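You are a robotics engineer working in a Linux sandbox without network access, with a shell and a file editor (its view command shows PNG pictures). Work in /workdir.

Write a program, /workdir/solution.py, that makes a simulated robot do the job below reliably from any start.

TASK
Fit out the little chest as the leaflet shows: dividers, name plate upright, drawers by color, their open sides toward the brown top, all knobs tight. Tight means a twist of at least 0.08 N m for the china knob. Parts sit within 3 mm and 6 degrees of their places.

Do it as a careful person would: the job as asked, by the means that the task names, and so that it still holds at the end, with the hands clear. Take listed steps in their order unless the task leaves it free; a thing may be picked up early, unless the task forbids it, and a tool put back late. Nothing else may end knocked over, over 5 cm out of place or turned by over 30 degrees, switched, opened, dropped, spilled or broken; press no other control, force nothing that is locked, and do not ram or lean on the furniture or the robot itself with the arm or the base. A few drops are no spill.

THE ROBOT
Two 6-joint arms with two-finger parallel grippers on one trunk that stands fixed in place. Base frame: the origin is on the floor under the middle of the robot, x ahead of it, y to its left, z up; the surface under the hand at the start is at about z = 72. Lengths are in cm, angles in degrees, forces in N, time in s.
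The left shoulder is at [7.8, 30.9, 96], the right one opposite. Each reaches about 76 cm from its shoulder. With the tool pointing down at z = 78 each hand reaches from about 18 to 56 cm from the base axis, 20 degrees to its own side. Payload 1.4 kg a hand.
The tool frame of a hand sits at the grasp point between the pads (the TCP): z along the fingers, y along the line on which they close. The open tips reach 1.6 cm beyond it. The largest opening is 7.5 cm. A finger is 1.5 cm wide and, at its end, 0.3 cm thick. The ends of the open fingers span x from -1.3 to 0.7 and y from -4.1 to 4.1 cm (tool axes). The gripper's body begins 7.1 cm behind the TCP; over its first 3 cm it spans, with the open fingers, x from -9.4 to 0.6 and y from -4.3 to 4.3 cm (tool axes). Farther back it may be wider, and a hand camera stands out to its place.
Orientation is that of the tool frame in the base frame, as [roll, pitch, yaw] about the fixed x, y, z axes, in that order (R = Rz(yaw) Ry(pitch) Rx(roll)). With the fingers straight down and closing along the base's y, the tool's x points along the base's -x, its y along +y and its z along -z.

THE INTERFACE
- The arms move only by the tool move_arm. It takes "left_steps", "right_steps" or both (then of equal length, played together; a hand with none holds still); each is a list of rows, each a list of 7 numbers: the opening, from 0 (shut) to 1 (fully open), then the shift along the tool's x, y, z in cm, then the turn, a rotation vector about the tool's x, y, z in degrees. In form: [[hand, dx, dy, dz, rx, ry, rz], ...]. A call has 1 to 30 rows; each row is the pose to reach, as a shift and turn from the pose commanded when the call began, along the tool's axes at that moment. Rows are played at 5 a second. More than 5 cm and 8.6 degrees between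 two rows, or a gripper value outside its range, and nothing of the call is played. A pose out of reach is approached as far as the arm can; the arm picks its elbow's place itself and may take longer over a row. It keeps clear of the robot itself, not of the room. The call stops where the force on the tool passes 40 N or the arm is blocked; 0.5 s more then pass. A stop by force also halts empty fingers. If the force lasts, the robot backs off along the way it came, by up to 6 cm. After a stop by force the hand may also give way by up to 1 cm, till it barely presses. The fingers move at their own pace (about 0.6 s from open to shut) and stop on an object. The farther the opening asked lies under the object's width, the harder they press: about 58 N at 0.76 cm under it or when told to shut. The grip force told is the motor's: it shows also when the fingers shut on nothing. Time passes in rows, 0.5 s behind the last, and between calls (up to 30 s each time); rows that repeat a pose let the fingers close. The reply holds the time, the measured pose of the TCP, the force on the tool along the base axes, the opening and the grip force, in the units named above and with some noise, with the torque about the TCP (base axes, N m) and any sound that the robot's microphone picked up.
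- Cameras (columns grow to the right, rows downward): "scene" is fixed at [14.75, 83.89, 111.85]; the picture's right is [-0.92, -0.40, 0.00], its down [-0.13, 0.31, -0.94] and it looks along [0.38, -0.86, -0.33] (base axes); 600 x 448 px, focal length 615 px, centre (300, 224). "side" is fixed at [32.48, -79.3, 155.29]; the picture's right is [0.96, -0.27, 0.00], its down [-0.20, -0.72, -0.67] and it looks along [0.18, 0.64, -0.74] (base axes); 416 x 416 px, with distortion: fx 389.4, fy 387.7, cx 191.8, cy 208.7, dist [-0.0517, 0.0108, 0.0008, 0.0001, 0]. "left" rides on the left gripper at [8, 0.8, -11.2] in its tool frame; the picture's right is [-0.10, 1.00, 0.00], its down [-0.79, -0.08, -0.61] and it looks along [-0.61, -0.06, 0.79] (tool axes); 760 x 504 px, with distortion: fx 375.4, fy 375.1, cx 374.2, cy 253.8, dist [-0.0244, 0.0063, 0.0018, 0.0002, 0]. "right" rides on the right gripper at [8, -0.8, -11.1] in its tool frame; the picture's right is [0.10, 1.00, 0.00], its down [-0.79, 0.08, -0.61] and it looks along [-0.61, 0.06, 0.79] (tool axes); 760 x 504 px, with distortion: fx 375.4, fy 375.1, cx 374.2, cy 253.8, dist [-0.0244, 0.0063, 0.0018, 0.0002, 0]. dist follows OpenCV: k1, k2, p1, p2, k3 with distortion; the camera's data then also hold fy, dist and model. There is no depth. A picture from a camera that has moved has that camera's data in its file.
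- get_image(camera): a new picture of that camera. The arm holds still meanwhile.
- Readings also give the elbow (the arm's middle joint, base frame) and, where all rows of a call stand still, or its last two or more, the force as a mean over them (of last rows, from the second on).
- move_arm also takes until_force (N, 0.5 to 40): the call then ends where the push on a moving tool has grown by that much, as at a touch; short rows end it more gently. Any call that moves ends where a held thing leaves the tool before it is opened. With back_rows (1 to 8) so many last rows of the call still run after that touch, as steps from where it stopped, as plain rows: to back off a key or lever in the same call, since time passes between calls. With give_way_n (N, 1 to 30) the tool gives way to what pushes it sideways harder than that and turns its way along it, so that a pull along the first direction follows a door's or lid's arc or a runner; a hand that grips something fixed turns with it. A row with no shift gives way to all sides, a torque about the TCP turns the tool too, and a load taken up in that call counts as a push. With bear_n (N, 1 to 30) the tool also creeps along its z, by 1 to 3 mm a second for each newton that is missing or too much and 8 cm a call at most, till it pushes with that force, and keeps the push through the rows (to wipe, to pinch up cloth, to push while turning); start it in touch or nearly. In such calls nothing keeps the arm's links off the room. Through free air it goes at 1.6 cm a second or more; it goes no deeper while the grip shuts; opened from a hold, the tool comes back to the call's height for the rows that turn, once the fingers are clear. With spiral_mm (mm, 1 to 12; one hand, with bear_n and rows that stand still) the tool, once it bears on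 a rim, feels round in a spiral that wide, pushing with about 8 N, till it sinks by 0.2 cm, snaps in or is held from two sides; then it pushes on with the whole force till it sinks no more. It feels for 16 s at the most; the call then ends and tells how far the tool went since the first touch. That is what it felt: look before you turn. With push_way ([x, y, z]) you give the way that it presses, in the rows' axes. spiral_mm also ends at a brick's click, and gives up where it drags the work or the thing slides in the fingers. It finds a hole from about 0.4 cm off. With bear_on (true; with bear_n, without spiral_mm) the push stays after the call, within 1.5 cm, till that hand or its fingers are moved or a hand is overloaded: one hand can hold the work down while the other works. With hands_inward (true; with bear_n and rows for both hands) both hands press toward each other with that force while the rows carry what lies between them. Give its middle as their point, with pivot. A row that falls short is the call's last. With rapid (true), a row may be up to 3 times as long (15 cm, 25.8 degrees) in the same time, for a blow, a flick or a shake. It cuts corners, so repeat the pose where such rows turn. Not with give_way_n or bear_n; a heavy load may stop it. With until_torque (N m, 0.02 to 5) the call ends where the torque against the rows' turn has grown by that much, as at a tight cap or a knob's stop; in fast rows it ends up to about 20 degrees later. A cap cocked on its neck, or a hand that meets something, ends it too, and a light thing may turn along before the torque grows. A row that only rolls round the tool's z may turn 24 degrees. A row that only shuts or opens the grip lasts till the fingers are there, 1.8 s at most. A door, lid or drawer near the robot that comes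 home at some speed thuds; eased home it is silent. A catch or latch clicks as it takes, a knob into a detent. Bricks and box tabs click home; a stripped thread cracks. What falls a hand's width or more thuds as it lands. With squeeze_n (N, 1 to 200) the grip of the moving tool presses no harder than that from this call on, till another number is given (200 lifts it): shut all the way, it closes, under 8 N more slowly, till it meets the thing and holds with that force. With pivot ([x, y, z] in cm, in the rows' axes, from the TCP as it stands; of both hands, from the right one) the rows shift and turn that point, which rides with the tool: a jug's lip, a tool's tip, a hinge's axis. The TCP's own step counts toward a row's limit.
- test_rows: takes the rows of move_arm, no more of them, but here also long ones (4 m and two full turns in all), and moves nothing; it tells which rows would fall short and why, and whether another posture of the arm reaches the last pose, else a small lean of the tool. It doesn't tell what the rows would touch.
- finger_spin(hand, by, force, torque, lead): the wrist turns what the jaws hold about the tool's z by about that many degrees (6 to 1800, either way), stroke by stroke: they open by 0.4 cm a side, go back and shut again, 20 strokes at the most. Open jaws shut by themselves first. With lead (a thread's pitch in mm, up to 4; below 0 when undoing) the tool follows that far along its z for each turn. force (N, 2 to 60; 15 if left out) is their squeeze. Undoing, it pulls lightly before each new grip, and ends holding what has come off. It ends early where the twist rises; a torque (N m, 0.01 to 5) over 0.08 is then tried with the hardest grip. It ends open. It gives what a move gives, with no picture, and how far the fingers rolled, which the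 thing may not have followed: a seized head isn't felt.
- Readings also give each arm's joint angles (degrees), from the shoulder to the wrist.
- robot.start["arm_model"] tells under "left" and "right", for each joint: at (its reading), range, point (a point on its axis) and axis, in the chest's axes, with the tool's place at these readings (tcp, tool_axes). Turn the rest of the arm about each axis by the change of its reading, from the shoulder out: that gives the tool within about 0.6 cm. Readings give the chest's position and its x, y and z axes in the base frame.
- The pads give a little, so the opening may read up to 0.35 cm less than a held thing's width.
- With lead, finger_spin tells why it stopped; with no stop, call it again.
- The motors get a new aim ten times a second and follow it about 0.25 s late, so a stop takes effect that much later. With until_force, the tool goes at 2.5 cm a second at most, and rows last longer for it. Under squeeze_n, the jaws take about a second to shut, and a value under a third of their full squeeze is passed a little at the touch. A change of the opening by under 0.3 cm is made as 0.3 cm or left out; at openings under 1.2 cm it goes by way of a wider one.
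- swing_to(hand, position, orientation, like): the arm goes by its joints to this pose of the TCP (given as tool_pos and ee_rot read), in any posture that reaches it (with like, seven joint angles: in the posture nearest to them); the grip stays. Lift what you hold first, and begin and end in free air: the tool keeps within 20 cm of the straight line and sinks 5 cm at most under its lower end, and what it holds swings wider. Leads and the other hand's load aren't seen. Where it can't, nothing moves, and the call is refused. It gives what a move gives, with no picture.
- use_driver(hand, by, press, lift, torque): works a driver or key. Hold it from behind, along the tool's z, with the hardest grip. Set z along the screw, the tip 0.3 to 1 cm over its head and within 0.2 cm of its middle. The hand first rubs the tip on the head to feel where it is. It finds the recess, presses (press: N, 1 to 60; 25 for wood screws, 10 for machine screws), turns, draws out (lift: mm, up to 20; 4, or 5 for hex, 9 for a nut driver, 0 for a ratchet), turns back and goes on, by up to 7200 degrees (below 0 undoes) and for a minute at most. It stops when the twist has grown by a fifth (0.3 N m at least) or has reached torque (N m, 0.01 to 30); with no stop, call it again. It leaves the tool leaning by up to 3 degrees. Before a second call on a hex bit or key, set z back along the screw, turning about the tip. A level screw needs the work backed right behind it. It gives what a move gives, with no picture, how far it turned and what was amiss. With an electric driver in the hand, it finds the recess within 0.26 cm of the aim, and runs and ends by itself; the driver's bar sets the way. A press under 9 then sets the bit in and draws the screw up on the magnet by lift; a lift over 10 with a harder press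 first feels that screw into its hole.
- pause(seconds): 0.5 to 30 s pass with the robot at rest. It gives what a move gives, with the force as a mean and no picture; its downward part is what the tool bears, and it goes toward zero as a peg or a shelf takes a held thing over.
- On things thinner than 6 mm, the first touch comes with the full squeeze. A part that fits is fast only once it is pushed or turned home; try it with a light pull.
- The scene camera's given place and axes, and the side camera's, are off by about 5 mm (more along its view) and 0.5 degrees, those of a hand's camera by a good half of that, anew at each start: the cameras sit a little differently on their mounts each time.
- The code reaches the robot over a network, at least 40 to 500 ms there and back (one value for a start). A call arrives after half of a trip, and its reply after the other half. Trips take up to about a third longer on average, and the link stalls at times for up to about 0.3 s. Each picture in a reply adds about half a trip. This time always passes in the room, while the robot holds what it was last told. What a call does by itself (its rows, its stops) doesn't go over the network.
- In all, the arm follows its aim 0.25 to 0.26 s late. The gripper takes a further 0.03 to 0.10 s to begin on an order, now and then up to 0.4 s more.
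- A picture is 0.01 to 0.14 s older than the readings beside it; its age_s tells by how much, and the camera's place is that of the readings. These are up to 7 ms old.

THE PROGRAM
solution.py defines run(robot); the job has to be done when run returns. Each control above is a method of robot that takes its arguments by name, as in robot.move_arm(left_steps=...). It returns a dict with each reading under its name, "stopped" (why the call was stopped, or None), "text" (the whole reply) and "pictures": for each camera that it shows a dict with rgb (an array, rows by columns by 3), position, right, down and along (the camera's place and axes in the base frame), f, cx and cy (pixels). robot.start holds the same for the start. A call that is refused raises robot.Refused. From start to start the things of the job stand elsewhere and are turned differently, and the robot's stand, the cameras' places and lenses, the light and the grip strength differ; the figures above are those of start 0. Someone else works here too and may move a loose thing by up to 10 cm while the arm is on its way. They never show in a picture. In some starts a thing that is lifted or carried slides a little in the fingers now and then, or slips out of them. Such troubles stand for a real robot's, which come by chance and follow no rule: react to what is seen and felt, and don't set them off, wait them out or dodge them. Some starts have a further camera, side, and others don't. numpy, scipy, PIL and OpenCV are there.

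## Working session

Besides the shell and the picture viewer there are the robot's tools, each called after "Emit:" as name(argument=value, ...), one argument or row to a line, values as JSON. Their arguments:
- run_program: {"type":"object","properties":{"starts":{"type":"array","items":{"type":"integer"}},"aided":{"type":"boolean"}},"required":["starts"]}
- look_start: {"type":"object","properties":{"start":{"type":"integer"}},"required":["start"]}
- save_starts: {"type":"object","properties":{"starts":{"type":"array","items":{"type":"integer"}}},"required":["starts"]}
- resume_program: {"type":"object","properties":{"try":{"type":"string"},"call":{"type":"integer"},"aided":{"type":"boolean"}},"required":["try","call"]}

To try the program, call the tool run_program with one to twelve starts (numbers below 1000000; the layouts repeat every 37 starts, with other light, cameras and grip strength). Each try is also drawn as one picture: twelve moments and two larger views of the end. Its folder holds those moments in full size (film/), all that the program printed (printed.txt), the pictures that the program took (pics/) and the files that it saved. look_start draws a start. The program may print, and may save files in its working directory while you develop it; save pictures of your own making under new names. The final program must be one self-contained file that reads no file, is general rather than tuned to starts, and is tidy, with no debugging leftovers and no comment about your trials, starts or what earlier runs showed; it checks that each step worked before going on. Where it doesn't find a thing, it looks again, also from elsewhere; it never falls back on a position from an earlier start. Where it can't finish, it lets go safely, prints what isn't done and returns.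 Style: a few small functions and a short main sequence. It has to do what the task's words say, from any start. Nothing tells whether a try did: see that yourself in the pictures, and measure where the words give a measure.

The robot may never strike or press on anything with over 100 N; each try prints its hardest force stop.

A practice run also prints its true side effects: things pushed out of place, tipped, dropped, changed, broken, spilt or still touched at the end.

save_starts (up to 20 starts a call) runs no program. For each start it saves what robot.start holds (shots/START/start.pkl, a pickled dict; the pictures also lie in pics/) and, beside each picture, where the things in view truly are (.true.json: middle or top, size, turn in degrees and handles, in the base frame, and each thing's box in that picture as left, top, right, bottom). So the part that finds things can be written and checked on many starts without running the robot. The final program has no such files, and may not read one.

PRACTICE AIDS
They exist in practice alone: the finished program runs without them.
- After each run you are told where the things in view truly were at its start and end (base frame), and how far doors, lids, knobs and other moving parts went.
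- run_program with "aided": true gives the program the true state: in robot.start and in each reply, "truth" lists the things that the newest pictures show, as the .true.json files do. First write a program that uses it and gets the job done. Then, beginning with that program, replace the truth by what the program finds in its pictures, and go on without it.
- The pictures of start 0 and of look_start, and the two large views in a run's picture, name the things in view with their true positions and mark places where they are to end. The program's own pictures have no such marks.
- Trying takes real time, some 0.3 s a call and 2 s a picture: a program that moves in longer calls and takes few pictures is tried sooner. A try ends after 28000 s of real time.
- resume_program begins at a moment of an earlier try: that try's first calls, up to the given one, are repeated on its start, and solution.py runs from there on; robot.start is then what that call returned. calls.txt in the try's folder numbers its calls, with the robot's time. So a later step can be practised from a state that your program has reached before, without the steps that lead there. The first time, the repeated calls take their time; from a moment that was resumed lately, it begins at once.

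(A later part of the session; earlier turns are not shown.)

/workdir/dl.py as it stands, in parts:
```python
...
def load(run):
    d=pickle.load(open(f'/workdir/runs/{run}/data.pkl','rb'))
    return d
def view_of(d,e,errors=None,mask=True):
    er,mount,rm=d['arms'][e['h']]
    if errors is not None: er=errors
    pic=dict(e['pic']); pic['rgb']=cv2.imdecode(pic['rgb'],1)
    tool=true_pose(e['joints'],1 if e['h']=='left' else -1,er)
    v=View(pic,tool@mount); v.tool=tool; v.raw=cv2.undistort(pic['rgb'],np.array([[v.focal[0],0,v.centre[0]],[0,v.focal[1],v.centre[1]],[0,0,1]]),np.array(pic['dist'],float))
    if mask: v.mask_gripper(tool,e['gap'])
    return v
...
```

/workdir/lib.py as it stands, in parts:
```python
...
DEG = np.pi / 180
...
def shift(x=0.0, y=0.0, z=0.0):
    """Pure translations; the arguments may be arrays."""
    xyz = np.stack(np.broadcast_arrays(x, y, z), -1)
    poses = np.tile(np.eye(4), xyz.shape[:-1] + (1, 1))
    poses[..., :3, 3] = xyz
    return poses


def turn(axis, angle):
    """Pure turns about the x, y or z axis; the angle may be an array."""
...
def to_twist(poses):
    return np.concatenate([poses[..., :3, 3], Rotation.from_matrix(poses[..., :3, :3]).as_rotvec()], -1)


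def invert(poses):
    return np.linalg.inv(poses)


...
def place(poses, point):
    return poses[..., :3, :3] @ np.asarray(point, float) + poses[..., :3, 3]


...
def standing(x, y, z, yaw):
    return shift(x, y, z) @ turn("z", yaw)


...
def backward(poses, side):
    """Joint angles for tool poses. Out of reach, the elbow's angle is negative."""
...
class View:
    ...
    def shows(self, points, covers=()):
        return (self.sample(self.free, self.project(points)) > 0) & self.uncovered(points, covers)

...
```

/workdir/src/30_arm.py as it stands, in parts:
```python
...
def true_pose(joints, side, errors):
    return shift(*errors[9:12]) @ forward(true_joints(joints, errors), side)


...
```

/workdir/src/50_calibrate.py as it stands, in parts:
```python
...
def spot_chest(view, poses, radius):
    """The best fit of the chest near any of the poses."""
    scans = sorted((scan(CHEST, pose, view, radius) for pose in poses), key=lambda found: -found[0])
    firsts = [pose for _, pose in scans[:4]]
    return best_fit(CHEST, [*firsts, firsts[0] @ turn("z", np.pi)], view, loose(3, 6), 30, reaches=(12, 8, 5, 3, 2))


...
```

```bash
cd /workdir && cat > c1.py <<'E'
from dl import *
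import glob
S={}
for r in sorted(glob.glob('runs/009_*')):
    d=load(r[5:]); ch=d['chest']; L=[]
    for i,e in enumerate(d['log']):
        v=view_of(d,e)
        if not v.shows(place(ch,[0,0,5])[None])[0]: continue
        f=spot_chest(v,ch@turn('z',np.arange(-4,5,4)*DEG),3)
        if f.quality>.75: L.append(dict(i=i,h=e['h'],joints=e['joints'],aim=e['aim'],local=invert(v.tool)@f.pose,q=f.quality,n=f.count,cal=i%11>=4))
    t=d['truth'][0]
    S[r[5:]]=dict(L=L,chest=ch,arms=d['arms'],truth=standing(*t['centre'][:2],72,t['yaw']*DEG)@shift(y=-.75))
pickle.dump(S,open('sight.pkl','wb'))
E
python3 c1.py; cat > c2.py <<'E'
from dl import *
S=pickle.load(open('sight.pkl','rb'))
for r in ('009_start1','009_start28','009_start20','009_start4'):
    s=S[r]; print(r, to_twist(invert(s['truth'])@s['chest']))
    for e in s['L']:
        side=1 if e['h']=='left' else -1
        tool=s['truth']@invert(e['local'])
        dq=(backward(tool,side)-e['joints'])/DEG
        m=to_twist(invert(s['chest'])@true_pose(e['joints'],side,s['arms'][e['h']][0])@e['local'])
        print(e['i'],e['h'][0],'%.2f'%e['q'],(e['joints']/DEG).round(0),'dq',dq,'lag',((e['aim']-e['joints'])/DEG).round(1),m[:3],m[3:]/DEG)
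E
python3 c2.py
```

```text
009_start1 [ 0.59 -1.41  0.    0.    0.   -0.03]
3 r 0.96 [32.  5. 82. 97. -1. 18.] dq [-2.78  4.91 -4.46  5.58  0.08 -0.16] lag [ 0.2 -0.6  0.7 -1.  -0.3 -0.8] [ 0.18 -0.17  0.32] [-0.19  0.05  0.46]
4 r 0.94 [  53.   38.   58.   67.   -5. -110.] dq [-3.2   4.82 -6.59  9.04 -0.88 -0.84] lag [ 0.5  0.6 -0.1 -0.8 -0.2 -0.3] [-0.19 -0.3  -0.06] [-0.16  0.05  0.25]
5 r 0.99 [ 66.  43.  38.  87.  19. -73.] dq [-3.21  2.98 -3.08  5.95 -0.81 -1.12] lag [ 0.2  1.6 -2.4  1.5  0.4  0.5] [ 0.07 -0.12  0.12] [-0.05  0.02  0.15]
6 r 0.92 [ 51.  60.  16.  92. -12. -54.] dq [ -1.38   8.8  -16.21  14.74  -0.71   0.64] lag [-0.3  0.5  0.5 -0.  -0.5  0.6] [ 0.13  1.29 -0.45] [-0.06 -0.13 -0.06]
7 r 0.96 [ 48.  31.  58.  71. -10.  17.] dq [-2.65  4.94 -6.2   8.54 -0.93 -0.81] lag [-0.2 -0.9  0.  -0.2  0.2  0.4] [ 0.11 -0.1   0.05] [-0.44  0.01 -0.22]
8 r 0.98 [ 42.  48.  28.  91. -18.  75.] dq [ -1.67   6.7  -11.21  11.91  -0.62   0.16] lag [-0.1  1.2 -1.4  1.  -0.3  0.5] [ 0.1   0.73 -0.33] [-0.32 -0.11 -0.16]
9 r 0.97 [ 65.  50.  23.  95.  18. 106.] dq [-3.11  4.87 -6.82  8.14 -0.83 -1.08] lag [ 0.1  0.3 -0.7 -0.1  0.5  0.5] [ 0.02 -0.06  0.12] [0.15 0.25 0.09]
10 r 0.93 [ 45.  38.  65.  57. -10. 108.] dq [-2.64  5.16 -7.12  9.27 -0.96 -0.74] lag [ 0.3 -1.4  0.6 -0.3 -0.1  0.7] [-0.13 -0.06 -0.02] [-0.4  -0.02 -0.16]
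11 l 0.97 [29.  4. 84. 95. -2. 29.] dq [ 0.16  1.54 -2.11  2.07  1.01 -5.09] lag [ 0.2 -0.7  0.4  0.4 -0.3  0.3] [-0.27 -0.53 -0.39] [-0.47  0.38  0.11]
13 l 0.97 [-16.  33.  47.  97.   0. -21.] dq [ 1.11  1.37 -2.34  2.5   0.5  -4.3 ] lag [-0.2  0.4 -0.2  0.2 -0.3 -0.5] [-0.19 -0.09 -0.11] [-0.43  0.23 -0.  ]
15 l 0.94 [ -19.    7.   91.   75.   14. -109.] dq [ 0.87  1.33 -1.85  2.43  0.09 -4.25] lag [ 0.3  0.4  0.6 -0.6  0.5 -0.5] [-0.07  0.   -0.09] [-0.16 -0.26  0.26]
16 l 0.95 [-31.  42.  58.  92.  -3. -78.] dq [ 1.31  1.65 -2.76  2.71  0.15 -4.4 ] lag [ 0.   1.  -0.7  0.3 -0.3  0.6] [ 0.   -0.03  0.01] [-0.18 -0.19 -0.25]
17 l 0.97 [-54.   3. 100.  68. -19. -25.] dq [ 1.79  0.84 -0.86  1.84  0.37 -3.67] lag [-0.3 -0.9  0.4  0.  -0.5  0.5] [0.05 0.1  0.03] [-0.03 -0.1  -0.08]
18 l 0.98 [-22.  10. 105.  49.  16.   8.] dq [ 1.14  1.27 -1.85  2.72  0.23 -4.02] lag [0.4 0.6 0.2 0.  0.7 0.5] [-0.04 -0.03 -0.07] [-0.09 -0.2   0.2 ]
19 l 0.94 [-43.  41.  61.  88.  -7.  31.] dq [ 1.37  1.43 -2.1   2.32 -0.01 -4.41] lag [-0.3  0.8 -0.8  0.4 -0.6  0.3] [0.04 0.01 0.07] [-0.31 -0.27 -0.29]
20 l 0.93 [-46.  -2. 125.  37. -10. 107.] dq [ 2.04  0.94 -0.92  1.8   0.68 -3.38] lag [-0.2 -0.7  0.8 -0.7 -0.4  0.5] [0.02 0.01 0.07] [-0.02  0.02  0.03]
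21 l 0.90 [-27.  23.  87.  74.  14. 109.] dq [ 1.18  1.47 -2.29  2.67  0.05 -4.11] lag [ 0.3  0.2  0.1 -0.3  0.3  0.2] [ 0.01 -0.04 -0.02] [-0.07 -0.32  0.14]
009_start28 [-0.35 -0.79  0.    0.    0.   -0.01]
0 r 0.93 [-29.   3.  85.  94.   2. -29.] dq [ 3.81  4.43 -4.65  5.99  1.23  1.99] lag [-0.   0.2 -0.2  0.5  0.4 -0. ] [ 1.55 -1.04  1.17] [-0.93  0.63 -0.16]
2 r 0.98 [16. 33. 47. 95. -1. 21.] dq [-0.11  6.14 -9.39  9.12  1.63 -1.92] lag [ 0.2  1.  -0.9  2.2  0.6  0.3] [ 0.68 -0.59  0.16] [-0.84 -0.23 -0.18]
3 r 0.87 [32.  5. 83. 96. -1. 18.] dq [-2.92  4.81 -4.97  5.91  1.97 -4.98] lag [ 0.1  0.1 -0.4 -0.2 -0.4 -0.5] [ 0.04 -0.65  0.7 ] [-0.67 -0.72 -0.42]
4 r 0.98 [  40.   44.   50.   69.   -5. -109.] dq [ -1.38   6.11 -10.3   11.27   1.38  -2.94] lag [ 0.3  0.7 -0.3 -0.4 -0.4 -0.4] [-0.22 -0.35  0.03] [ 0.12 -0.01  0.03]
5 r 0.95 [ 52.  60.  24.  84.  19. -72.] dq [-1.05  4.41 -7.84  9.76  1.4  -2.64] lag [ 0.2  1.6 -2.   1.2  0.7  0.6] [-0.04 -0.02 -0.16] [ 0.17 -0.13  0.1 ]
6 r 0.98 [ 33.  62.  19.  82. -14.   2.] dq [-0.59  5.09 -9.16 11.14  1.64 -2.18] lag [-0.2 -0.7 -0.4 -0.1 -0.5  0.4] [-0.04  0.4  -0.16] [-0.03  0.06  0.05]
7 r 0.94 [50. 48. 32. 84. 16.  5.] dq [-1.42  4.87 -7.7   9.11  1.06 -3.03] lag [ 0.1 -0.9 -0.   0.5  0.5  0.4] [ 0.04 -0.26  0.23] [ 0.22 -0.32  0.  ]
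8 r 0.92 [ 27.  62.  20.  84. -18.  75.] dq [-0.42  4.86 -9.02 11.03  1.74 -2.07] lag [-0.2  0.5 -0.1  0.  -0.5  0.7] [ 0.08  0.45 -0.3 ] [-0.22  0.02  0.01]
9 r 0.98 [ 44.  56.  30.  81.  18. 100.] dq [-0.85  4.92 -8.3   9.83  1.42 -2.51] lag [ 0.  -0.9 -0.1 -0.1  0.3  0.5] [0.07 0.12 0.03] [ 0.17 -0.11  0.  ]
10 r 0.93 [ 33.  35.  54.  70.  -9. 110.] dq [-0.65  5.1  -7.31  8.66  1.78 -2.77] lag [ 0.  -0.9 -0.   0.1 -0.3  0.8] [ 0.14 -0.38  0.41] [-0.82  0.12 -0.43]
11 l 0.94 [29.  4. 84. 94. -2. 29.] dq [-0.09  1.21 -1.33  2.34  1.58  0.25] lag [ 0.4 -0.4 -0.   0.6 -0.2  0.8] [-0.64 -0.58 -0.71] [-0.59  1.08 -0.06]
12 l 0.93 [22. 31. 50. 92.  2. 31.] dq [ 0.45  2.18 -3.27  3.84  1.35  0.39] lag [ 0.1  0.8 -1.   0.6  0.5  0.7] [-0.56 -0.45 -0.66] [-0.17  1.1  -0.29]
13 l 0.98 [-16.  33.  47.  97.   1. -21.] dq [ 0.61  2.   -3.43  3.65  0.55  0.98] lag [-0.3  0.8 -0.5  0.3 -0.6 -0.5] [-0.33 -0.08 -0.15] [-0.29  0.42  0.08]
15 l 0.95 [ -21.   40.   44.   87.   14. -111.] dq [ 0.45  2.69 -4.95  5.03 -0.05  0.92] lag [ 0.2  0.8 -0.9  0.1  0.4 -0.7] [-0.02  0.07 -0.11] [-0.15 -0.29  0.14]
16 l 0.96 [-32.  18.  82.  57.   0. -46.] dq [ 1.06  1.46 -1.86  3.12  0.26  1.32] lag [-0.3 -1.1  0.9 -0.7 -0.6  0.7] [ 0.04 -0.13  0.04] [-0.24  0.08 -0.06]
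17 l 0.97 [-46.  40.  47.  85. -20. -33.] dq [ 1.12  1.92 -3.14  3.76  0.13  1.38] lag [-0.3  0.8 -0.9  0.7 -0.6  0.4] [ 0.02 -0.05 -0.01] [-0.25  0.05 -0.08]
18 l 0.94 [-18.  37.  53.  81.  19.  27.] dq [ 0.76  2.17 -3.63  4.15  0.3   1.02] lag [ 0.2 -0.9  0.1  0.   0.7  0.7] [-0.01 -0.03 -0.03] [-0.06  0.04 -0.03]
19 l 0.88 [-43.  58.  29.  93. -14.  76.] dq [ 1.07  4.13 -7.65  6.3   0.13  1.13] lag [-0.2  1.1 -0.9  0.7 -0.3  0.3] [ 0.04 -0.    0.03] [-0.09 -0.15 -0.23]
20 l 0.89 [-43.  30.  85.  47. -14.  96.] dq [ 1.06  1.54 -2.38  3.78  0.49  1.59] lag [ 0.3 -1.   0.5 -0.2  0.4  0.4] [-0.05  0.17  0.12] [ 0.18 -0.12  0.24]
21 l 0.95 [-20.  25.  74.  66.  16.  96.] dq [ 0.85  2.13 -3.33  4.23  0.42  1.2 ] lag [-0.  -0.7 -1.3  1.   0.6  0.1] [-0.02 -0.   -0.03] [0.21 0.01 0.07]
009_start20 [-1.24 -1.01  0.    0.    0.   -0.02]
0 r 0.94 [-29.   4.  84.  95.   2. -29.] dq [ 1.38  3.98 -3.12  3.79 -2.1  -0.29] lag [-0.7 -0.6  0.7  0.1  0.2 -0.7] [-0.41 -1.01 -0.91] [-1.81 -0.48  0.47]
1 r 0.92 [-22.  31.  49.  93.  -2. -31.] dq [ 0.72  6.71 -8.89  7.24 -1.84 -0.73] lag [-0.2  0.8 -0.2  0.1 -0.5 -0.7] [-0.78 -0.94 -0.63] [-1.63 -0.41  0.41]
2 r 0.94 [16. 33. 47. 97. -0. 21.] dq [-1.06  5.41 -8.66  7.51 -0.77 -2.57] lag [-0.1  0.2 -0.2  0.4  0.5  0.5] [-0.65 -0.68 -0.26] [-0.79  0.    0.44]
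4 r 0.95 [  43.   40.   65.   53.    9. -110.] dq [-2.25  2.07 -2.94  4.79 -1.44 -3.79] lag [ 0.2  1.1 -1.1 -0.3  0.6 -0.4] [-0.24  0.32 -0.07] [-0.95 -0.05  0.17]
5 r 0.96 [  25.   53.   23.   91.  -18. -107.] dq [ -0.28   6.55 -11.12  10.53  -0.53  -2.39] lag [-0.2  1.4 -1.4  1.  -0.5  0.2] [0.83 0.04 0.32] [ 0.15 -0.35 -0.15]
6 r 0.99 [ 48.  58.  32.  76.  18. -76.] dq [-1.73  3.95 -7.01  7.29 -0.58 -3.62] lag [-0.1  1.9 -1.5  0.8  0.5  0.2] [-0.26 -0.03 -0.11] [-0.33  0.12  0.12]
7 r 0.96 [ 35.  33.  61.  63.  -3. -53.] dq [-1.48  3.85 -5.87  7.11 -0.96 -3.4 ] lag [-0.3 -0.5 -0.8  0.3 -0.5  0.6] [-0.09 -0.1  -0.01] [-0.13  0.03 -0.12]
8 r 0.97 [ 33.  50.  25.  88.  -6. -27.] dq [ -0.54   5.97 -10.13   9.78  -0.54  -2.64] lag [-0.3  0.9 -0.5  0.3 -0.6  0.7] [ 0.57 -0.18  0.2 ] [ 0.16 -0.15 -0.2 ]
9 r 0.97 [34. 38. 51. 68. -4. 32.] dq [-1.35  4.15 -6.51  7.33 -0.81 -3.25] lag [-0.1 -0.9  0.5 -0.6  0.1  0.4] [-0.25 -0.21 -0.03] [-0.28  0.24 -0.04]
10 r 0.91 [ 34.  54.  35.  74.   5. 108.] dq [-1.01  5.23 -9.21  9.17 -0.43 -2.83] lag [ 0.2  0.3  0.5 -0.1  0.4  0.5] [ 0.1   0.17 -0.02] [0.07 0.12 0.1 ]
11 l 0.89 [30.  4. 85. 94. -2. 30.] dq [-1.29  2.07 -1.98  2.99  0.16  0.86] lag [-0.4 -0.2 -0.3  0.9 -0.5 -0.3] [-0.56  0.15 -0.23] [0.57 0.37 0.08]
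12 l 0.87 [22. 31. 50. 92.  2. 31.] dq [-0.27  3.5  -5.29  5.25 -0.31  1.52] lag [-0.5  1.1 -1.5  0.7  0.6  0.2] [-0.44 -0.25 -0.33] [ 0.47  0.11 -0.19]
13 l 0.95 [-16.  33.  48.  96.   0. -21.] dq [ 0.55  4.48 -7.27  6.1  -0.31  2.64] lag [-0.1  0.9 -1.2  1.2 -0.3 -0.4] [-0.29 -0.03 -0.16] [ 0.35 -0.07  0.08]
15 l 0.93 [ -19.   54.   36.   82.   14. -109.] dq [ 0.07  4.35 -7.78  6.65 -0.93  2.28] lag [ 0.2  0.7 -0.7  0.4  0.5 -0.5] [-0.03  0.09 -0.1 ] [-0.28  0.14  0.19]
16 l 0.96 [-38.  51.  26.  92. -12. -53.] dq [ 0.7   5.62 -9.67  7.42 -0.77  2.54] lag [-0.3 -0.8 -0.3  0.2 -0.3  0.4] [-0.07 -0.05  0.06] [-0.09  0.14 -0.18]
17 l 0.97 [-31.  27.  68.  62.  -0. -44.] dq [ 0.07  3.01 -3.97  4.36 -1.31  2.41] lag [ 0.3 -1.   0.5 -0.5  0.6  0.6] [-0.11  0.02  0.11] [-0.55  0.14  0.12]
18 l 0.87 [-18.  50.  28.  93.  20.  27.] dq [  0.13   5.67 -10.07   7.81  -0.83   2.26] lag [ 0.3  1.5 -2.4  1.5  0.6  0.6] [ 0.04  0.07 -0.03] [-0.14 -0.11  0.12]
19 l 0.90 [-41.  61.  22.  93. -15.  93.] dq [  0.8    5.66 -10.31   8.02  -0.48   2.59] lag [-0.4  0.9 -0.1 -0.  -0.4  0.1] [ 0.28 -0.01  0.02] [ 0.18  0.03 -0.21]
20 l 0.88 [-20.  36.  54.  75.  16.  96.] dq [ 0.22  3.32 -5.12  5.11 -0.77  2.26] lag [ 0.1 -1.7  1.3 -0.7  0.6  0.4] [-0.08  0.04 -0.01] [-0.07  0.02  0.02]
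21 l 0.88 [-41.  37.  71.  53. -13.  98.] dq [ 0.82  2.69 -4.03  4.62 -0.79  2.79] lag [-0.  -0.6  0.5 -0.1 -0.2  0.5] [ 0.01 -0.14 -0.02] [-0.14  0.18 -0.08]
009_start4 [-0.32  0.42  0.    0.    0.   -0.  ]
3 r 0.92 [31.  5. 83. 96. -1. 17.] dq [ 0.8   0.45 -1.3   1.56  1.61 -1.5 ] lag [ 0.9 -0.4  0.2 -0.3 -0.3  0.3] [ 0.24  0.23 -0.27] [-0.17 -0.19  0.63]
4 r 0.98 [  57.   43.   42.   73.    9. -111.] dq [ 0.13  0.88 -1.28  1.44  1.38 -2.57] lag [ 0.1  0.3  0.5 -1.1  0.5 -0.7] [-0.04  0.09  0.02] [-0.03  0.23  0.16]
5 r 0.97 [ 43.  53.  23.  85. -15. -89.] dq [ 0.57  1.63 -2.99  2.46  1.85 -2.46] lag [-0.1  0.1  0.7 -0.1 -0.4  0.7] [0.05 0.01 0.03] [ 0.2  -0.15 -0.02]
6 r 0.83 [ 50.  42.  46.  70.  -4. -52.] dq [ 0.26  1.47 -2.49  2.46  1.49 -2.6 ] lag [ 0.4 -1.3  0.9 -0.9  0.7  0.5] [ 0.04  0.05 -0.01] [-0.16 -0.1   0.04]
7 r 0.89 [ 58.  46.  37.  75.  10. -17.] dq [ 0.37  1.3  -2.1   2.15  1.66 -2.47] lag [ 0.2  0.6 -0.   0.   0.3  0.5] [ 0.02 -0.05  0.04] [-0.   -0.11  0.11]
8 r 0.92 [ 47.  48.  32.  78. -10.  16.] dq [ 0.72  1.46 -2.78  2.58  1.9  -2.51] lag [-0.3  0.5 -0.2  0.1 -0.4  0.3] [-0.05 -0.11 -0.08] [ 0.19 -0.23 -0.19]
9 r 0.97 [50. 59. 25. 72.  1. 48.] dq [ 0.12  1.9  -3.49  2.83  1.26 -2.7 ] lag [ 0.2  0.5  0.2 -0.6  0.4  0.5] [ 0.07  0.08 -0.02] [-0.09  0.22  0.  ]
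10 r 0.92 [ 46.  50.  31.  78.  -9. 109.] dq [ 0.54  0.76 -1.13  1.36  1.58 -2.61] lag [-0.3 -1.7  1.1  0.1 -0.4  0.5] [-0.11 -0.08  0.01] [ 0.22  0.15 -0.21]
11 l 0.95 [30.  4. 84. 94. -2. 29.] dq [ 0.84  0.38 -0.9   1.1   2.34  1.07] lag [-0.1 -0.6  0.8  0.5 -0.4  0.1] [ 0.28  0.28 -0.46] [ 0.39 -0.67 -0.14]
12 l 0.97 [22. 31. 49. 93.  2. 31.] dq [ 0.87  1.48 -2.85  2.58  2.04  0.93] lag [-0.1  0.7 -0.4 -0.2  0.4  0.5] [ 0.12  0.16 -0.43] [ 0.09 -0.47 -0.23]
13 l 0.94 [-16.  33.  47.  97.   1. -21.] dq [ 0.9   0.74 -1.55  1.84  1.57  1.33] lag [-0.1  0.9 -0.9  0.8 -0.6 -0.5] [-0.   -0.09 -0.12] [ 0.05 -0.01  0.09]
14 l 0.92 [-32.   5.  83.  95.   1. -18.] dq [ 0.81  0.4  -0.64  1.4   0.91  0.86] lag [-0.1 -0.1 -0.3  0.1  0.3  0.5] [-0.48 -0.14  0.05] [-0.05  0.86 -0.24]
15 l 0.89 [ -22.    3.   99.   62.   -5. -111.] dq [ 1.07  0.09 -0.32  1.24  1.93  1.69] lag [ 0.3 -0.5  0.3 -0.4 -0.1 -0.3] [ 0.2  -0.09 -0.02] [-0.08 -0.15  0.35]
16 l 0.96 [-35.  35.  58.  93. -19. -69.] dq [ 0.94  0.04 -0.28  0.93  1.31  1.02] lag [-0.1  0.8 -0.9  0.5 -0.3  0.3] [-0.05 -0.03 -0.05] [ 0.31  0.08 -0.23]
17 l 0.97 [  0.  31.  65.  88.  20. -31.] dq [ 0.9   0.86 -1.58  1.75  1.56  1.21] lag [ 0.2 -0.4 -0.3  0.1  0.6  0.5] [-0.07  0.04 -0.03] [-0.06 -0.   -0.05]
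18 l 0.94 [-36.  10.  93.  67. -19. -22.] dq [0.93 0.06 0.04 0.96 1.31 1.25] lag [-0.2 -0.7  0.7 -0.6 -0.6  0.2] [-0.09 -0.09  0.1 ] [ 0.07  0.33 -0.07]
19 l 0.87 [-23.  -7. 112.  52.  -4.  36.] dq [ 0.85  0.12 -0.18  1.11  1.43  1.41] lag [ 0.3 -0.6  0.4 -0.3  0.6  0.4] [ 0.06  0.04 -0.  ] [0.13 0.25 0.15]
20 l 0.92 [-6. 18. 80. 78. 15. 83.] dq [ 0.71  0.69 -1.32  1.71  1.43  1.11] lag [ 0.3  0.8 -0.8  0.6  0.4  0.7] [ 0.02  0.03 -0.05] [-0.08  0.16  0.06]
21 l 0.97 [-37.  31.  64.  91. -19. 109.] dq [ 0.92  0.73 -0.96  1.14  1.16  1.02] lag [-0.2  0.6 -0.6  0.3 -0.6  0.5] [-0.04  0.1   0.09] [ 0.19  0.37 -0.19]
```

```bash
cd /workdir && ls && cat src/00_head.py src/10_geometry.py src/20_vision.py
```

```text
an1.py
an2.py
b1.py
build.py
bun.py
bundle.py
c1.py
c2.py
dev_data.py
dl.py
fr3.pkl
g_div.py
g_drawer.py
g_knob.py
g_pins.py
g_plate.py
geo_fing.py
geo_fing2.py
geo_frame.py
k1.py
k2.py
k3.py
kin.py
lib.py
mont.py
pics
runs
shots
sight.pkl
solution.py
src
start0
t_chest.py
t_knob.py
truth.py
v
vis0.py
zoom.py
"""Fits out the little color chest: dividers, name plate, drawers and knobs.

Lengths are in cm and angles in radians; a pose is a 4 x 4 matrix in the base frame.
"""
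import itertools
from dataclasses import dataclass
from functools import cached_property

import cv2
import numpy as np
from scipy.optimize import least_squares
from scipy.spatial.transform import Rotation

DEG = np.pi / 180
TABLE = 72.0
BOARD = 72.9


class Trouble(Exception):
    """A step didn't work."""


# ---------------------------------------------------------------- poses

def shift(x=0.0, y=0.0, z=0.0):
    """Pure translations; the arguments may be arrays."""
    xyz = np.stack(np.broadcast_arrays(x, y, z), -1)
    poses = np.tile(np.eye(4), xyz.shape[:-1] + (1, 1))
    poses[..., :3, 3] = xyz
    return poses


def turn(axis, angle):
    """Pure turns about the x, y or z axis; the angle may be an array."""
    angle = np.asarray(angle, float)
    i, j = {"x": (1, 2), "y": (2, 0), "z": (0, 1)}[axis]
    poses = np.tile(np.eye(4), angle.shape + (1, 1))
    poses[..., i, i] = poses[..., j, j] = np.cos(angle)
    poses[..., j, i] = np.sin(angle)
    poses[..., i, j] = -np.sin(angle)
    return poses


def from_twist(twist):
    """Poses from a shift and a rotation vector."""
    twist = np.asarray(twist, float)
    poses = shift(*twist[..., :3].T)
    poses[..., :3, :3] = Rotation.from_rotvec(twist[..., 3:]).as_matrix()
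    return poses


def to_twist(poses):
    return np.concatenate([poses[..., :3, 3], Rotation.from_matrix(poses[..., :3, :3]).as_rotvec()], -1)


def invert(poses):
    return np.linalg.inv(poses)


def carry(poses, points):
    """Points given in the poses' axes, in the parent's axes."""
    return points @ np.swapaxes(poses[..., :3, :3], -1, -2) + poses[..., None, :3, 3]


def place(poses, point):
    return poses[..., :3, :3] @ np.asarray(point, float) + poses[..., :3, 3]


def norm(vectors):
    return np.linalg.norm(vectors, axis=-1)


def unit(vectors):
    return vectors / (norm(vectors)[..., None] + 1e-12)


def yaw_of(pose):
    return np.arctan2(pose[..., 1, 0], pose[..., 0, 0])


def lean_of(pose):
    return np.arccos(np.clip(pose[..., 2, 2], -1, 1))


def standing(x, y, z, yaw):
    return shift(x, y, z) @ turn("z", yaw)


def pointing_down(x, y, z, yaw=0.0, pitch=0.0):
    """A tool pose; with a positive pitch the fingers point ahead."""
    return standing(x, y, z, yaw) @ turn("y", np.pi - np.asarray(pitch))


def blend(start, end, parts):
    """Poses that lie the given parts of the way from start to end."""
    return start @ from_twist(np.outer(parts, to_twist(invert(start) @ end)))


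def grid(*axes):
    """All combinations of the values, as one flat array for each axis."""
    return [values.ravel() for values in np.meshgrid(*axes, indexing="ij")]


# ---------------------------------------------------------------- the arm's build

SHOULDER = 2.0
LINKS = np.array([26.38, 25.24, 7.37])
WRIST_TO_TCP = shift(4.4, 0, 16.64)
JOINT_LOW = np.array([-140, -80, 10, -74, -88, -118]) * DEG
JOINT_HIGH = np.array([140, 110, 160, 101, 88, 118]) * DEG
JOINT_FRICTION = np.array([0.3, 1.2, 0.8, 0.5, 0.6, 0.5]) * DEG


def forward(joints, side):
    """Tool poses for joint angles: base, shoulder, elbow, wrist pitch, wrist yaw and roll."""
    slopes = np.cumsum(joints[..., 1:4], -1)
    wrist = shift(SHOULDER + np.sin(slopes) @ LINKS, 0, np.cos(slopes) @ LINKS)
    hand = turn("y", slopes[..., 2]) @ turn("x", joints[..., 4]) @ turn("z", joints[..., 5])
    return standing(6, 30 * side, 96, joints[..., 0]) @ wrist @ hand @ WRIST_TO_TCP


def backward(poses, side):
    """Joint angles for tool poses. Out of reach, the elbow's angle is negative."""
    wrist = shift(-6, -30 * side, -96) @ poses @ invert(WRIST_TO_TCP)
    base = np.arctan2(wrist[..., 1, 3], wrist[..., 0, 3])
    wrist = turn("z", -base) @ wrist
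    slope = np.pi - np.arctan2(wrist[..., 0, 2], -wrist[..., 2, 2])
    out = wrist[..., 0, 3] - SHOULDER - LINKS[2] * np.sin(slope)
    up = wrist[..., 2, 3] - LINKS[2] * np.cos(slope)
    bend = (out ** 2 + up ** 2 - LINKS[0] ** 2 - LINKS[1] ** 2) / (2 * LINKS[0] * LINKS[1])
    elbow = np.where(bend > 1, 1 - bend, np.arccos(np.clip(bend, -1, 1)))
    shoulder = np.arctan2(out, up) - np.arctan2(LINKS[1] * np.sin(elbow), LINKS[0] + LINKS[1] * np.cos(elbow))
    side_turn = -np.arcsin(np.clip(wrist[..., 1, 2], -1, 1))
    roll = np.arctan2(wrist[..., 1, 0], wrist[..., 1, 1])
    return np.stack([base, shoulder, elbow, slope - shoulder - elbow, side_turn, roll], -1)


def joint_room(joints):
    """How far the nearest joint is from its end."""
    return np.minimum(joints - JOINT_LOW, JOINT_HIGH - joints).min(-1)


def joint_levers(joints):
    """The lever of the hand's weight at the shoulder, the elbow and the wrist."""
    slopes = np.cumsum(joints[..., 1:4], -1)
    reaches = np.sin(slopes) * (LINKS + [0, 0, 3])
    return np.cumsum(reaches[..., ::-1], -1)[..., ::-1]


# ---------------------------------------------------------------- pictures and edge fitting

NO_BOXES = np.zeros((0, 2, 3))
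FINGER_OUTSIDE = np.array([[0.61, 0.295, 1.45], [0.61, 0.75, -1.1], [0.61, 1.21, -2.2], [0.61, 2.134, -4.4]])
FINGER_INSIDE = np.array([[0.3, 0.01, 1.65], [-0.514, 0.01, 1.6], [-1.144, 0.0, 0.9], [-1.929, 0.01, 0.0],
                          [-3.113, 0.095, -1.3], [-4.366, 0.178, -2.7]])
FINGER_TIP = np.array([[0.61, 0.05, 1.56], [0.61, 0.16, 1.56]])


def on_finger(points, side, gap):
    return (np.asarray(points) + [0, gap / 2, 0]) * [1, side, 1]


class Shape:
    """Points along a thing's edges with the pieces of edge they stand for, and boxes that fill it, in its own axes."""

    def __init__(self, lines, boxes=NO_BOXES, step=0.25):
        points, tangents = [], []
        for line in lines:
            for a, b in itertools.pairwise(np.array(line, float)):
                count = max(1, round(norm(b - a) / step))
                points.append(a + np.outer((np.arange(count) + 0.5) / count, b - a))
                tangents.append(np.tile((b - a) / count, (count, 1)))
        self.points, self.tangents = np.vstack(points), np.vstack(tangents)
        self.boxes = np.sort(np.array(boxes, float), axis=1)
        low, high = self.points.min(0), self.points.max(0)
        self.middle, self.radius = (low + high) / 2, norm(high - low) / 2

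    def edges(self, eye):
        """The edge points that the thing itself doesn't hide from the eye, and their pieces of edge."""
        seen = ~behind(self.points, eye, self.boxes)
        return self.points[seen], self.tangents[seen]


def behind(points, eye, boxes):
    """Which points one of the boxes hides from the eye."""
    enter, leave = 0.0, 1.0
    for axis in range(3):
        ray = eye[axis] - points[:, axis] + 1e-9
        first = (boxes[:, :1, axis] + 0.01 - points[:, axis]) / ray
        second = (boxes[:, 1:, axis] - 0.01 - points[:, axis]) / ray
        enter, leave = np.maximum(enter, np.minimum(first, second)), np.minimum(leave, np.maximum(first, second))
    return (leave > enter).any(0)


def finger_shape(gap):
    lines = [on_finger(line, side, gap) for side in (-1, 1) for line in (FINGER_OUTSIDE, FINGER_INSIDE, FINGER_TIP)]
    return Shape(lines, step=0.15)


class View:
    """A picture without distortion, the camera's pose, and the mask of what the gripper leaves free."""

    def __init__(self, picture, camera):
        self.focal = np.array([picture["f"], picture.get("fy", picture["f"])])
        self.centre = np.array([picture["cx"], picture["cy"]])
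        lens = np.c_[np.r_[np.diag(self.focal), [[0, 0]]], [*self.centre, 1]]
        bend = np.array(picture.get("dist", np.zeros(5)), float)
        straight = cv2.undistort(np.ascontiguousarray(picture["rgb"]), lens, bend)
        self.rgb = cv2.GaussianBlur(straight.astype(np.float32), (0, 0), 0.6)
        self.free = cv2.erode((straight.max(2) > 0).astype(np.uint8), np.ones((7, 7)), borderValue=0)
        self.camera = camera
        self.maps = {}

    def mask_gripper(self, tool, gap):
        root = [[0.61, 2.7, -5.3], [0.61, 2.8, -7.5], [0.61, 0, -7.5], [-8.6, 0.3, -7.5]]
        finger = np.vstack([FINGER_TIP, FINGER_OUTSIDE, root, FINGER_INSIDE[::-1]])
        body = [[0.8, -7, -6.1], [0.8, 7, -6.1], [2, 7, -10.5], [2, -7, -10.5]]
        hidden = np.zeros_like(self.free)
        for outline in (on_finger(finger, -1, gap), on_finger(finger, 1, gap), np.array(body)):
            cv2.fillPoly(hidden, [self.project(carry(tool, outline)).round().astype(np.int32)], 1)
        self.free[cv2.dilate(hidden, np.ones((7, 7))) > 0] = 0

    @property
    def eye(self):
        return self.camera[:3, 3]

    def project(self, points):
        local = (points - self.eye) @ self.camera[:3, :3]
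        return local[..., :2] / np.maximum(local[..., 2:], 0.5) * self.focal + self.centre

    def on_level(self, pixels, height):
        """The points at a height that the pixels show."""
        flat = (pixels - self.centre) / self.focal
        rays = np.concatenate([flat, np.ones_like(flat[..., :1])], -1) @ self.camera[:3, :3].T
        return self.eye + rays * (height - self.eye[2]) / np.minimum(rays[..., 2:], -1e-3)

    def sample(self, image, pixels):
        """The image's values at an array of pixels; zero outside the picture."""
        rows = np.asarray(pixels, np.float32).reshape(-1, 2)
        padded = np.resize(rows, (len(rows) // 1024 + 1, 1024, 2))
        values = cv2.remap(image, padded, None, cv2.INTER_LINEAR)
        return values.reshape(-1, *image.shape[2:])[:len(rows)].reshape(pixels.shape[:-1] + image.shape[2:])

    def uncovered(self, points, covers):
        """Which points lie behind none of the covers, which are pairs of a pose and boxes."""
        seen = np.ones(len(points), bool)
        for pose, boxes in covers:
            local = carry(invert(pose), np.vstack([points, self.eye]))
            seen &= ~behind(local[:-1], local[-1], boxes)
        return seen

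    def shows(self, points, covers=()):
        return (self.sample(self.free, self.project(points)) > 0) & self.uncovered(points, covers)

    def find_edges(self, points, tangents, reach):
        """Across each point: the normal, the pixel of the likeliest edge within reach, how clear that edge is,
        and the point's share of the outline."""
        pixels = self.project(points)
        pieces = self.project(points + tangents) - pixels
        along = unit(pieces)
        normals = along[:, ::-1] * [-1, 1]
        offsets = np.arange(-reach - 1, reach + 1.1, 0.5)
        across = pixels[:, None] + normals[:, None] * offsets[:, None]
        profile = sum(self.sample(self.rgb, across + step * along[:, None]) for step in (-1, 0, 1)) / 3
        slope = norm(profile[:, 2:] - profile[:, :-2])
        before, here, after = slope[:, :-2], slope[:, 1:-1], slope[:, 2:]
        peaks = (here > before) & (here >= after) & (here > 3) & (self.sample(self.free, across[:, 2:-2]) > 0)
        places = offsets[2:-2] + 0.25 * peaks * (before - after) / np.where(peaks, before - 2 * here + after, -1)
        merit = peaks * np.minimum(here, 25) * np.exp(-0.5 * (places / (0.6 * reach)) ** 2)
        best = np.arange(len(points)), merit.argmax(1)
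        clear = peaks[best] * np.minimum(here[best] / 14, 1)
        return normals, pixels + normals * places[best][:, None], clear, np.minimum(norm(pieces) / 4, 2)

    def edge_maps(self, shrink):
        """Of the shrunk picture, for each of 8 directions: how well an edge that runs this way shows nearby."""
        if shrink not in self.maps:
            small, free = (cv2.resize(image, None, fx=1 / shrink, fy=1 / shrink, interpolation=cv2.INTER_AREA)
                           for image in (np.sqrt(self.rgb + 10), self.free.astype(np.float32)))
            slope = cv2.Sobel(small, -1, 1, 0) + 1j * cv2.Sobel(small, -1, 0, 1)
            doubled = (slope ** 2).sum(2)
            size = np.sqrt(abs(doubled))
            strength = np.minimum(size / 4, 1) * size / (cv2.dilate(size, np.ones((3, 3))) + 0.01) * (free > 0.99)
            maps = []
            for way in range(8):
                match = np.maximum(-np.cos(np.angle(doubled) - way * np.pi / 4), 0) ** 4
                near = cv2.GaussianBlur(cv2.dilate((strength * match).astype(np.float32), np.ones((3, 3))), (0, 0), 1.0)
                maps.append(np.pad((near - 0.6 * cv2.blur(near, (21, 21)) - 0.1) * free, 1))
            self.maps[shrink] = np.array(maps)
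        return self.maps[shrink]


def scan(shape, pose, view, radius, covers=()):
    """Slides a shape over the view, by a radius in cm at most. Gives its best score and the pose that has it."""
    middle = place(pose, shape.middle)
    scale = view.focal[0] / max((middle - view.eye) @ view.camera[:3, 2], 5)
    shrink = int(np.clip(shape.radius * scale / 28 + 0.5, 1, 6))
    maps = view.edge_maps(shrink)
    points, tangents = shape.edges(place(invert(pose), view.eye))
    seen = view.uncovered(carry(pose, points), covers)
    points, tangents = carry(pose, points[seen]), tangents[seen] @ pose[:3, :3].T
    pixels = view.project(points)
    along = view.project(points + tangents) - pixels
    ways = np.round(np.arctan2(along[:, 1], along[:, 0]) * 8 / np.pi).astype(int) % 8
    reach = int(radius * scale / shrink / 2) + 1
    steps = 2 * np.arange(-reach, reach + 1)
    columns, rows = np.round((pixels.T + 0.5) / shrink + 0.5).astype(int)[:, :, None] + steps
    looked_up = maps[ways[:, None, None], rows.clip(0, maps.shape[1] - 1)[:, :, None],
                     columns.clip(0, maps.shape[2] - 1)[:, None]]
    scores = np.tensordot(norm(along), looked_up, 1) / (norm(along).sum() + 1)
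    row, column = np.unravel_index(scores.argmax(), scores.shape)
    moved = view.on_level(view.project(middle) + shrink * steps[[column, row]], middle[2])
    return scores.max(), shift(*moved - middle) @ pose


@dataclass
class Fit:
    pose: np.ndarray
    quality: float
    count: float

    @property
    def evidence(self):
        return (self.quality - 0.4) * self.count


def match_edges(shape, frame, inner, view, reach, covers):
    """The shape's visible edge points in the frame's axes, and the edges that the view has near them."""
    pose = frame @ inner
    points, tangents = shape.edges(place(invert(pose), view.eye))
    seen = view.shows(carry(pose, points), covers)
    found = view.find_edges(carry(pose, points[seen]), tangents[seen] @ pose[:3, :3].T, reach)
    return view, carry(inner, points[seen]), *found


def edge_errors(frame, view, points, normals, targets):
    """How far the edges lie from the projected points, and how that changes with a twist of the frame."""
    to_camera = invert(view.camera) @ frame
    local = carry(to_camera, points)
    pull = normals * view.focal / local[:, 2:]
    pull = np.c_[pull, -(pull * local[:, :2]).sum(1) / local[:, 2]] @ to_camera[:3, :3]
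    return ((targets - view.project(carry(frame, points))) * normals).sum(1), np.c_[pull, np.cross(points, pull)]


def fit_shape(shape, pose, view, spread, reaches=(8, 5, 3, 2), covers=(), anchor=None, axes=None):
    """Moves a shape onto the edges in a view. The spread tells how far it may lie from the anchor,
    along and about the given axes. Both are the first pose unless they are given."""
    anchor = pose if anchor is None else anchor
    axes = anchor if axes is None else axes
    inner = invert(axes) @ anchor
    frame = pose @ invert(inner)
    stiffness = np.diag(1 / np.square(spread))
    for reach in reaches:
        *match, clear, shares = match_edges(shape, frame, inner, view, reach, covers)
        if shares.sum() < 6:
            return Fit(pose, 0.0, 0)
        for _ in range(2):
            errors, slopes = edge_errors(frame, *match)
            weighted = slopes.T * clear * shares / (1 + (4 * errors / reach) ** 2)
            back = stiffness @ to_twist(invert(frame) @ axes)
            frame = frame @ from_twist(np.linalg.solve(weighted @ slopes + stiffness, weighted @ errors + back))
    return Fit(frame @ inner, np.average(clear * (abs(errors) < 1), weights=shares), shares.sum())


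def best_fit(shape, poses, view, spread, tries=20, **options):
    """The best fit from the poses, and from chance poses near the best one while that isn't clear."""
    options.setdefault("anchor", poses[0])
    best = max((fit_shape(shape, pose, view, spread, **options) for pose in poses), key=lambda fit: fit.evidence)
    chance = np.random.default_rng(0)
    for _ in range(tries):
        if best.quality > 0.92:
            break
        centre = shift(*place(best.pose, shape.middle))
        steps = chance.normal(size=7)
        sight = centre[:3, 3] - view.eye
        twist = np.r_[norm(sight) * 0.007 * steps[:3] + sight * 0.03 * steps[3], np.median(spread[3:]) * steps[4:] / 2]
        fit = fit_shape(shape, centre @ from_twist(twist) @ invert(centre) @ best.pose, view, spread, **options)
        best = max(best, fit, key=lambda fit: fit.evidence)
    return best


def loose(cm, degrees):
    """A spread that is the same along all axes."""
    return np.array([cm] * 3 + [degrees * DEG] * 3)
```

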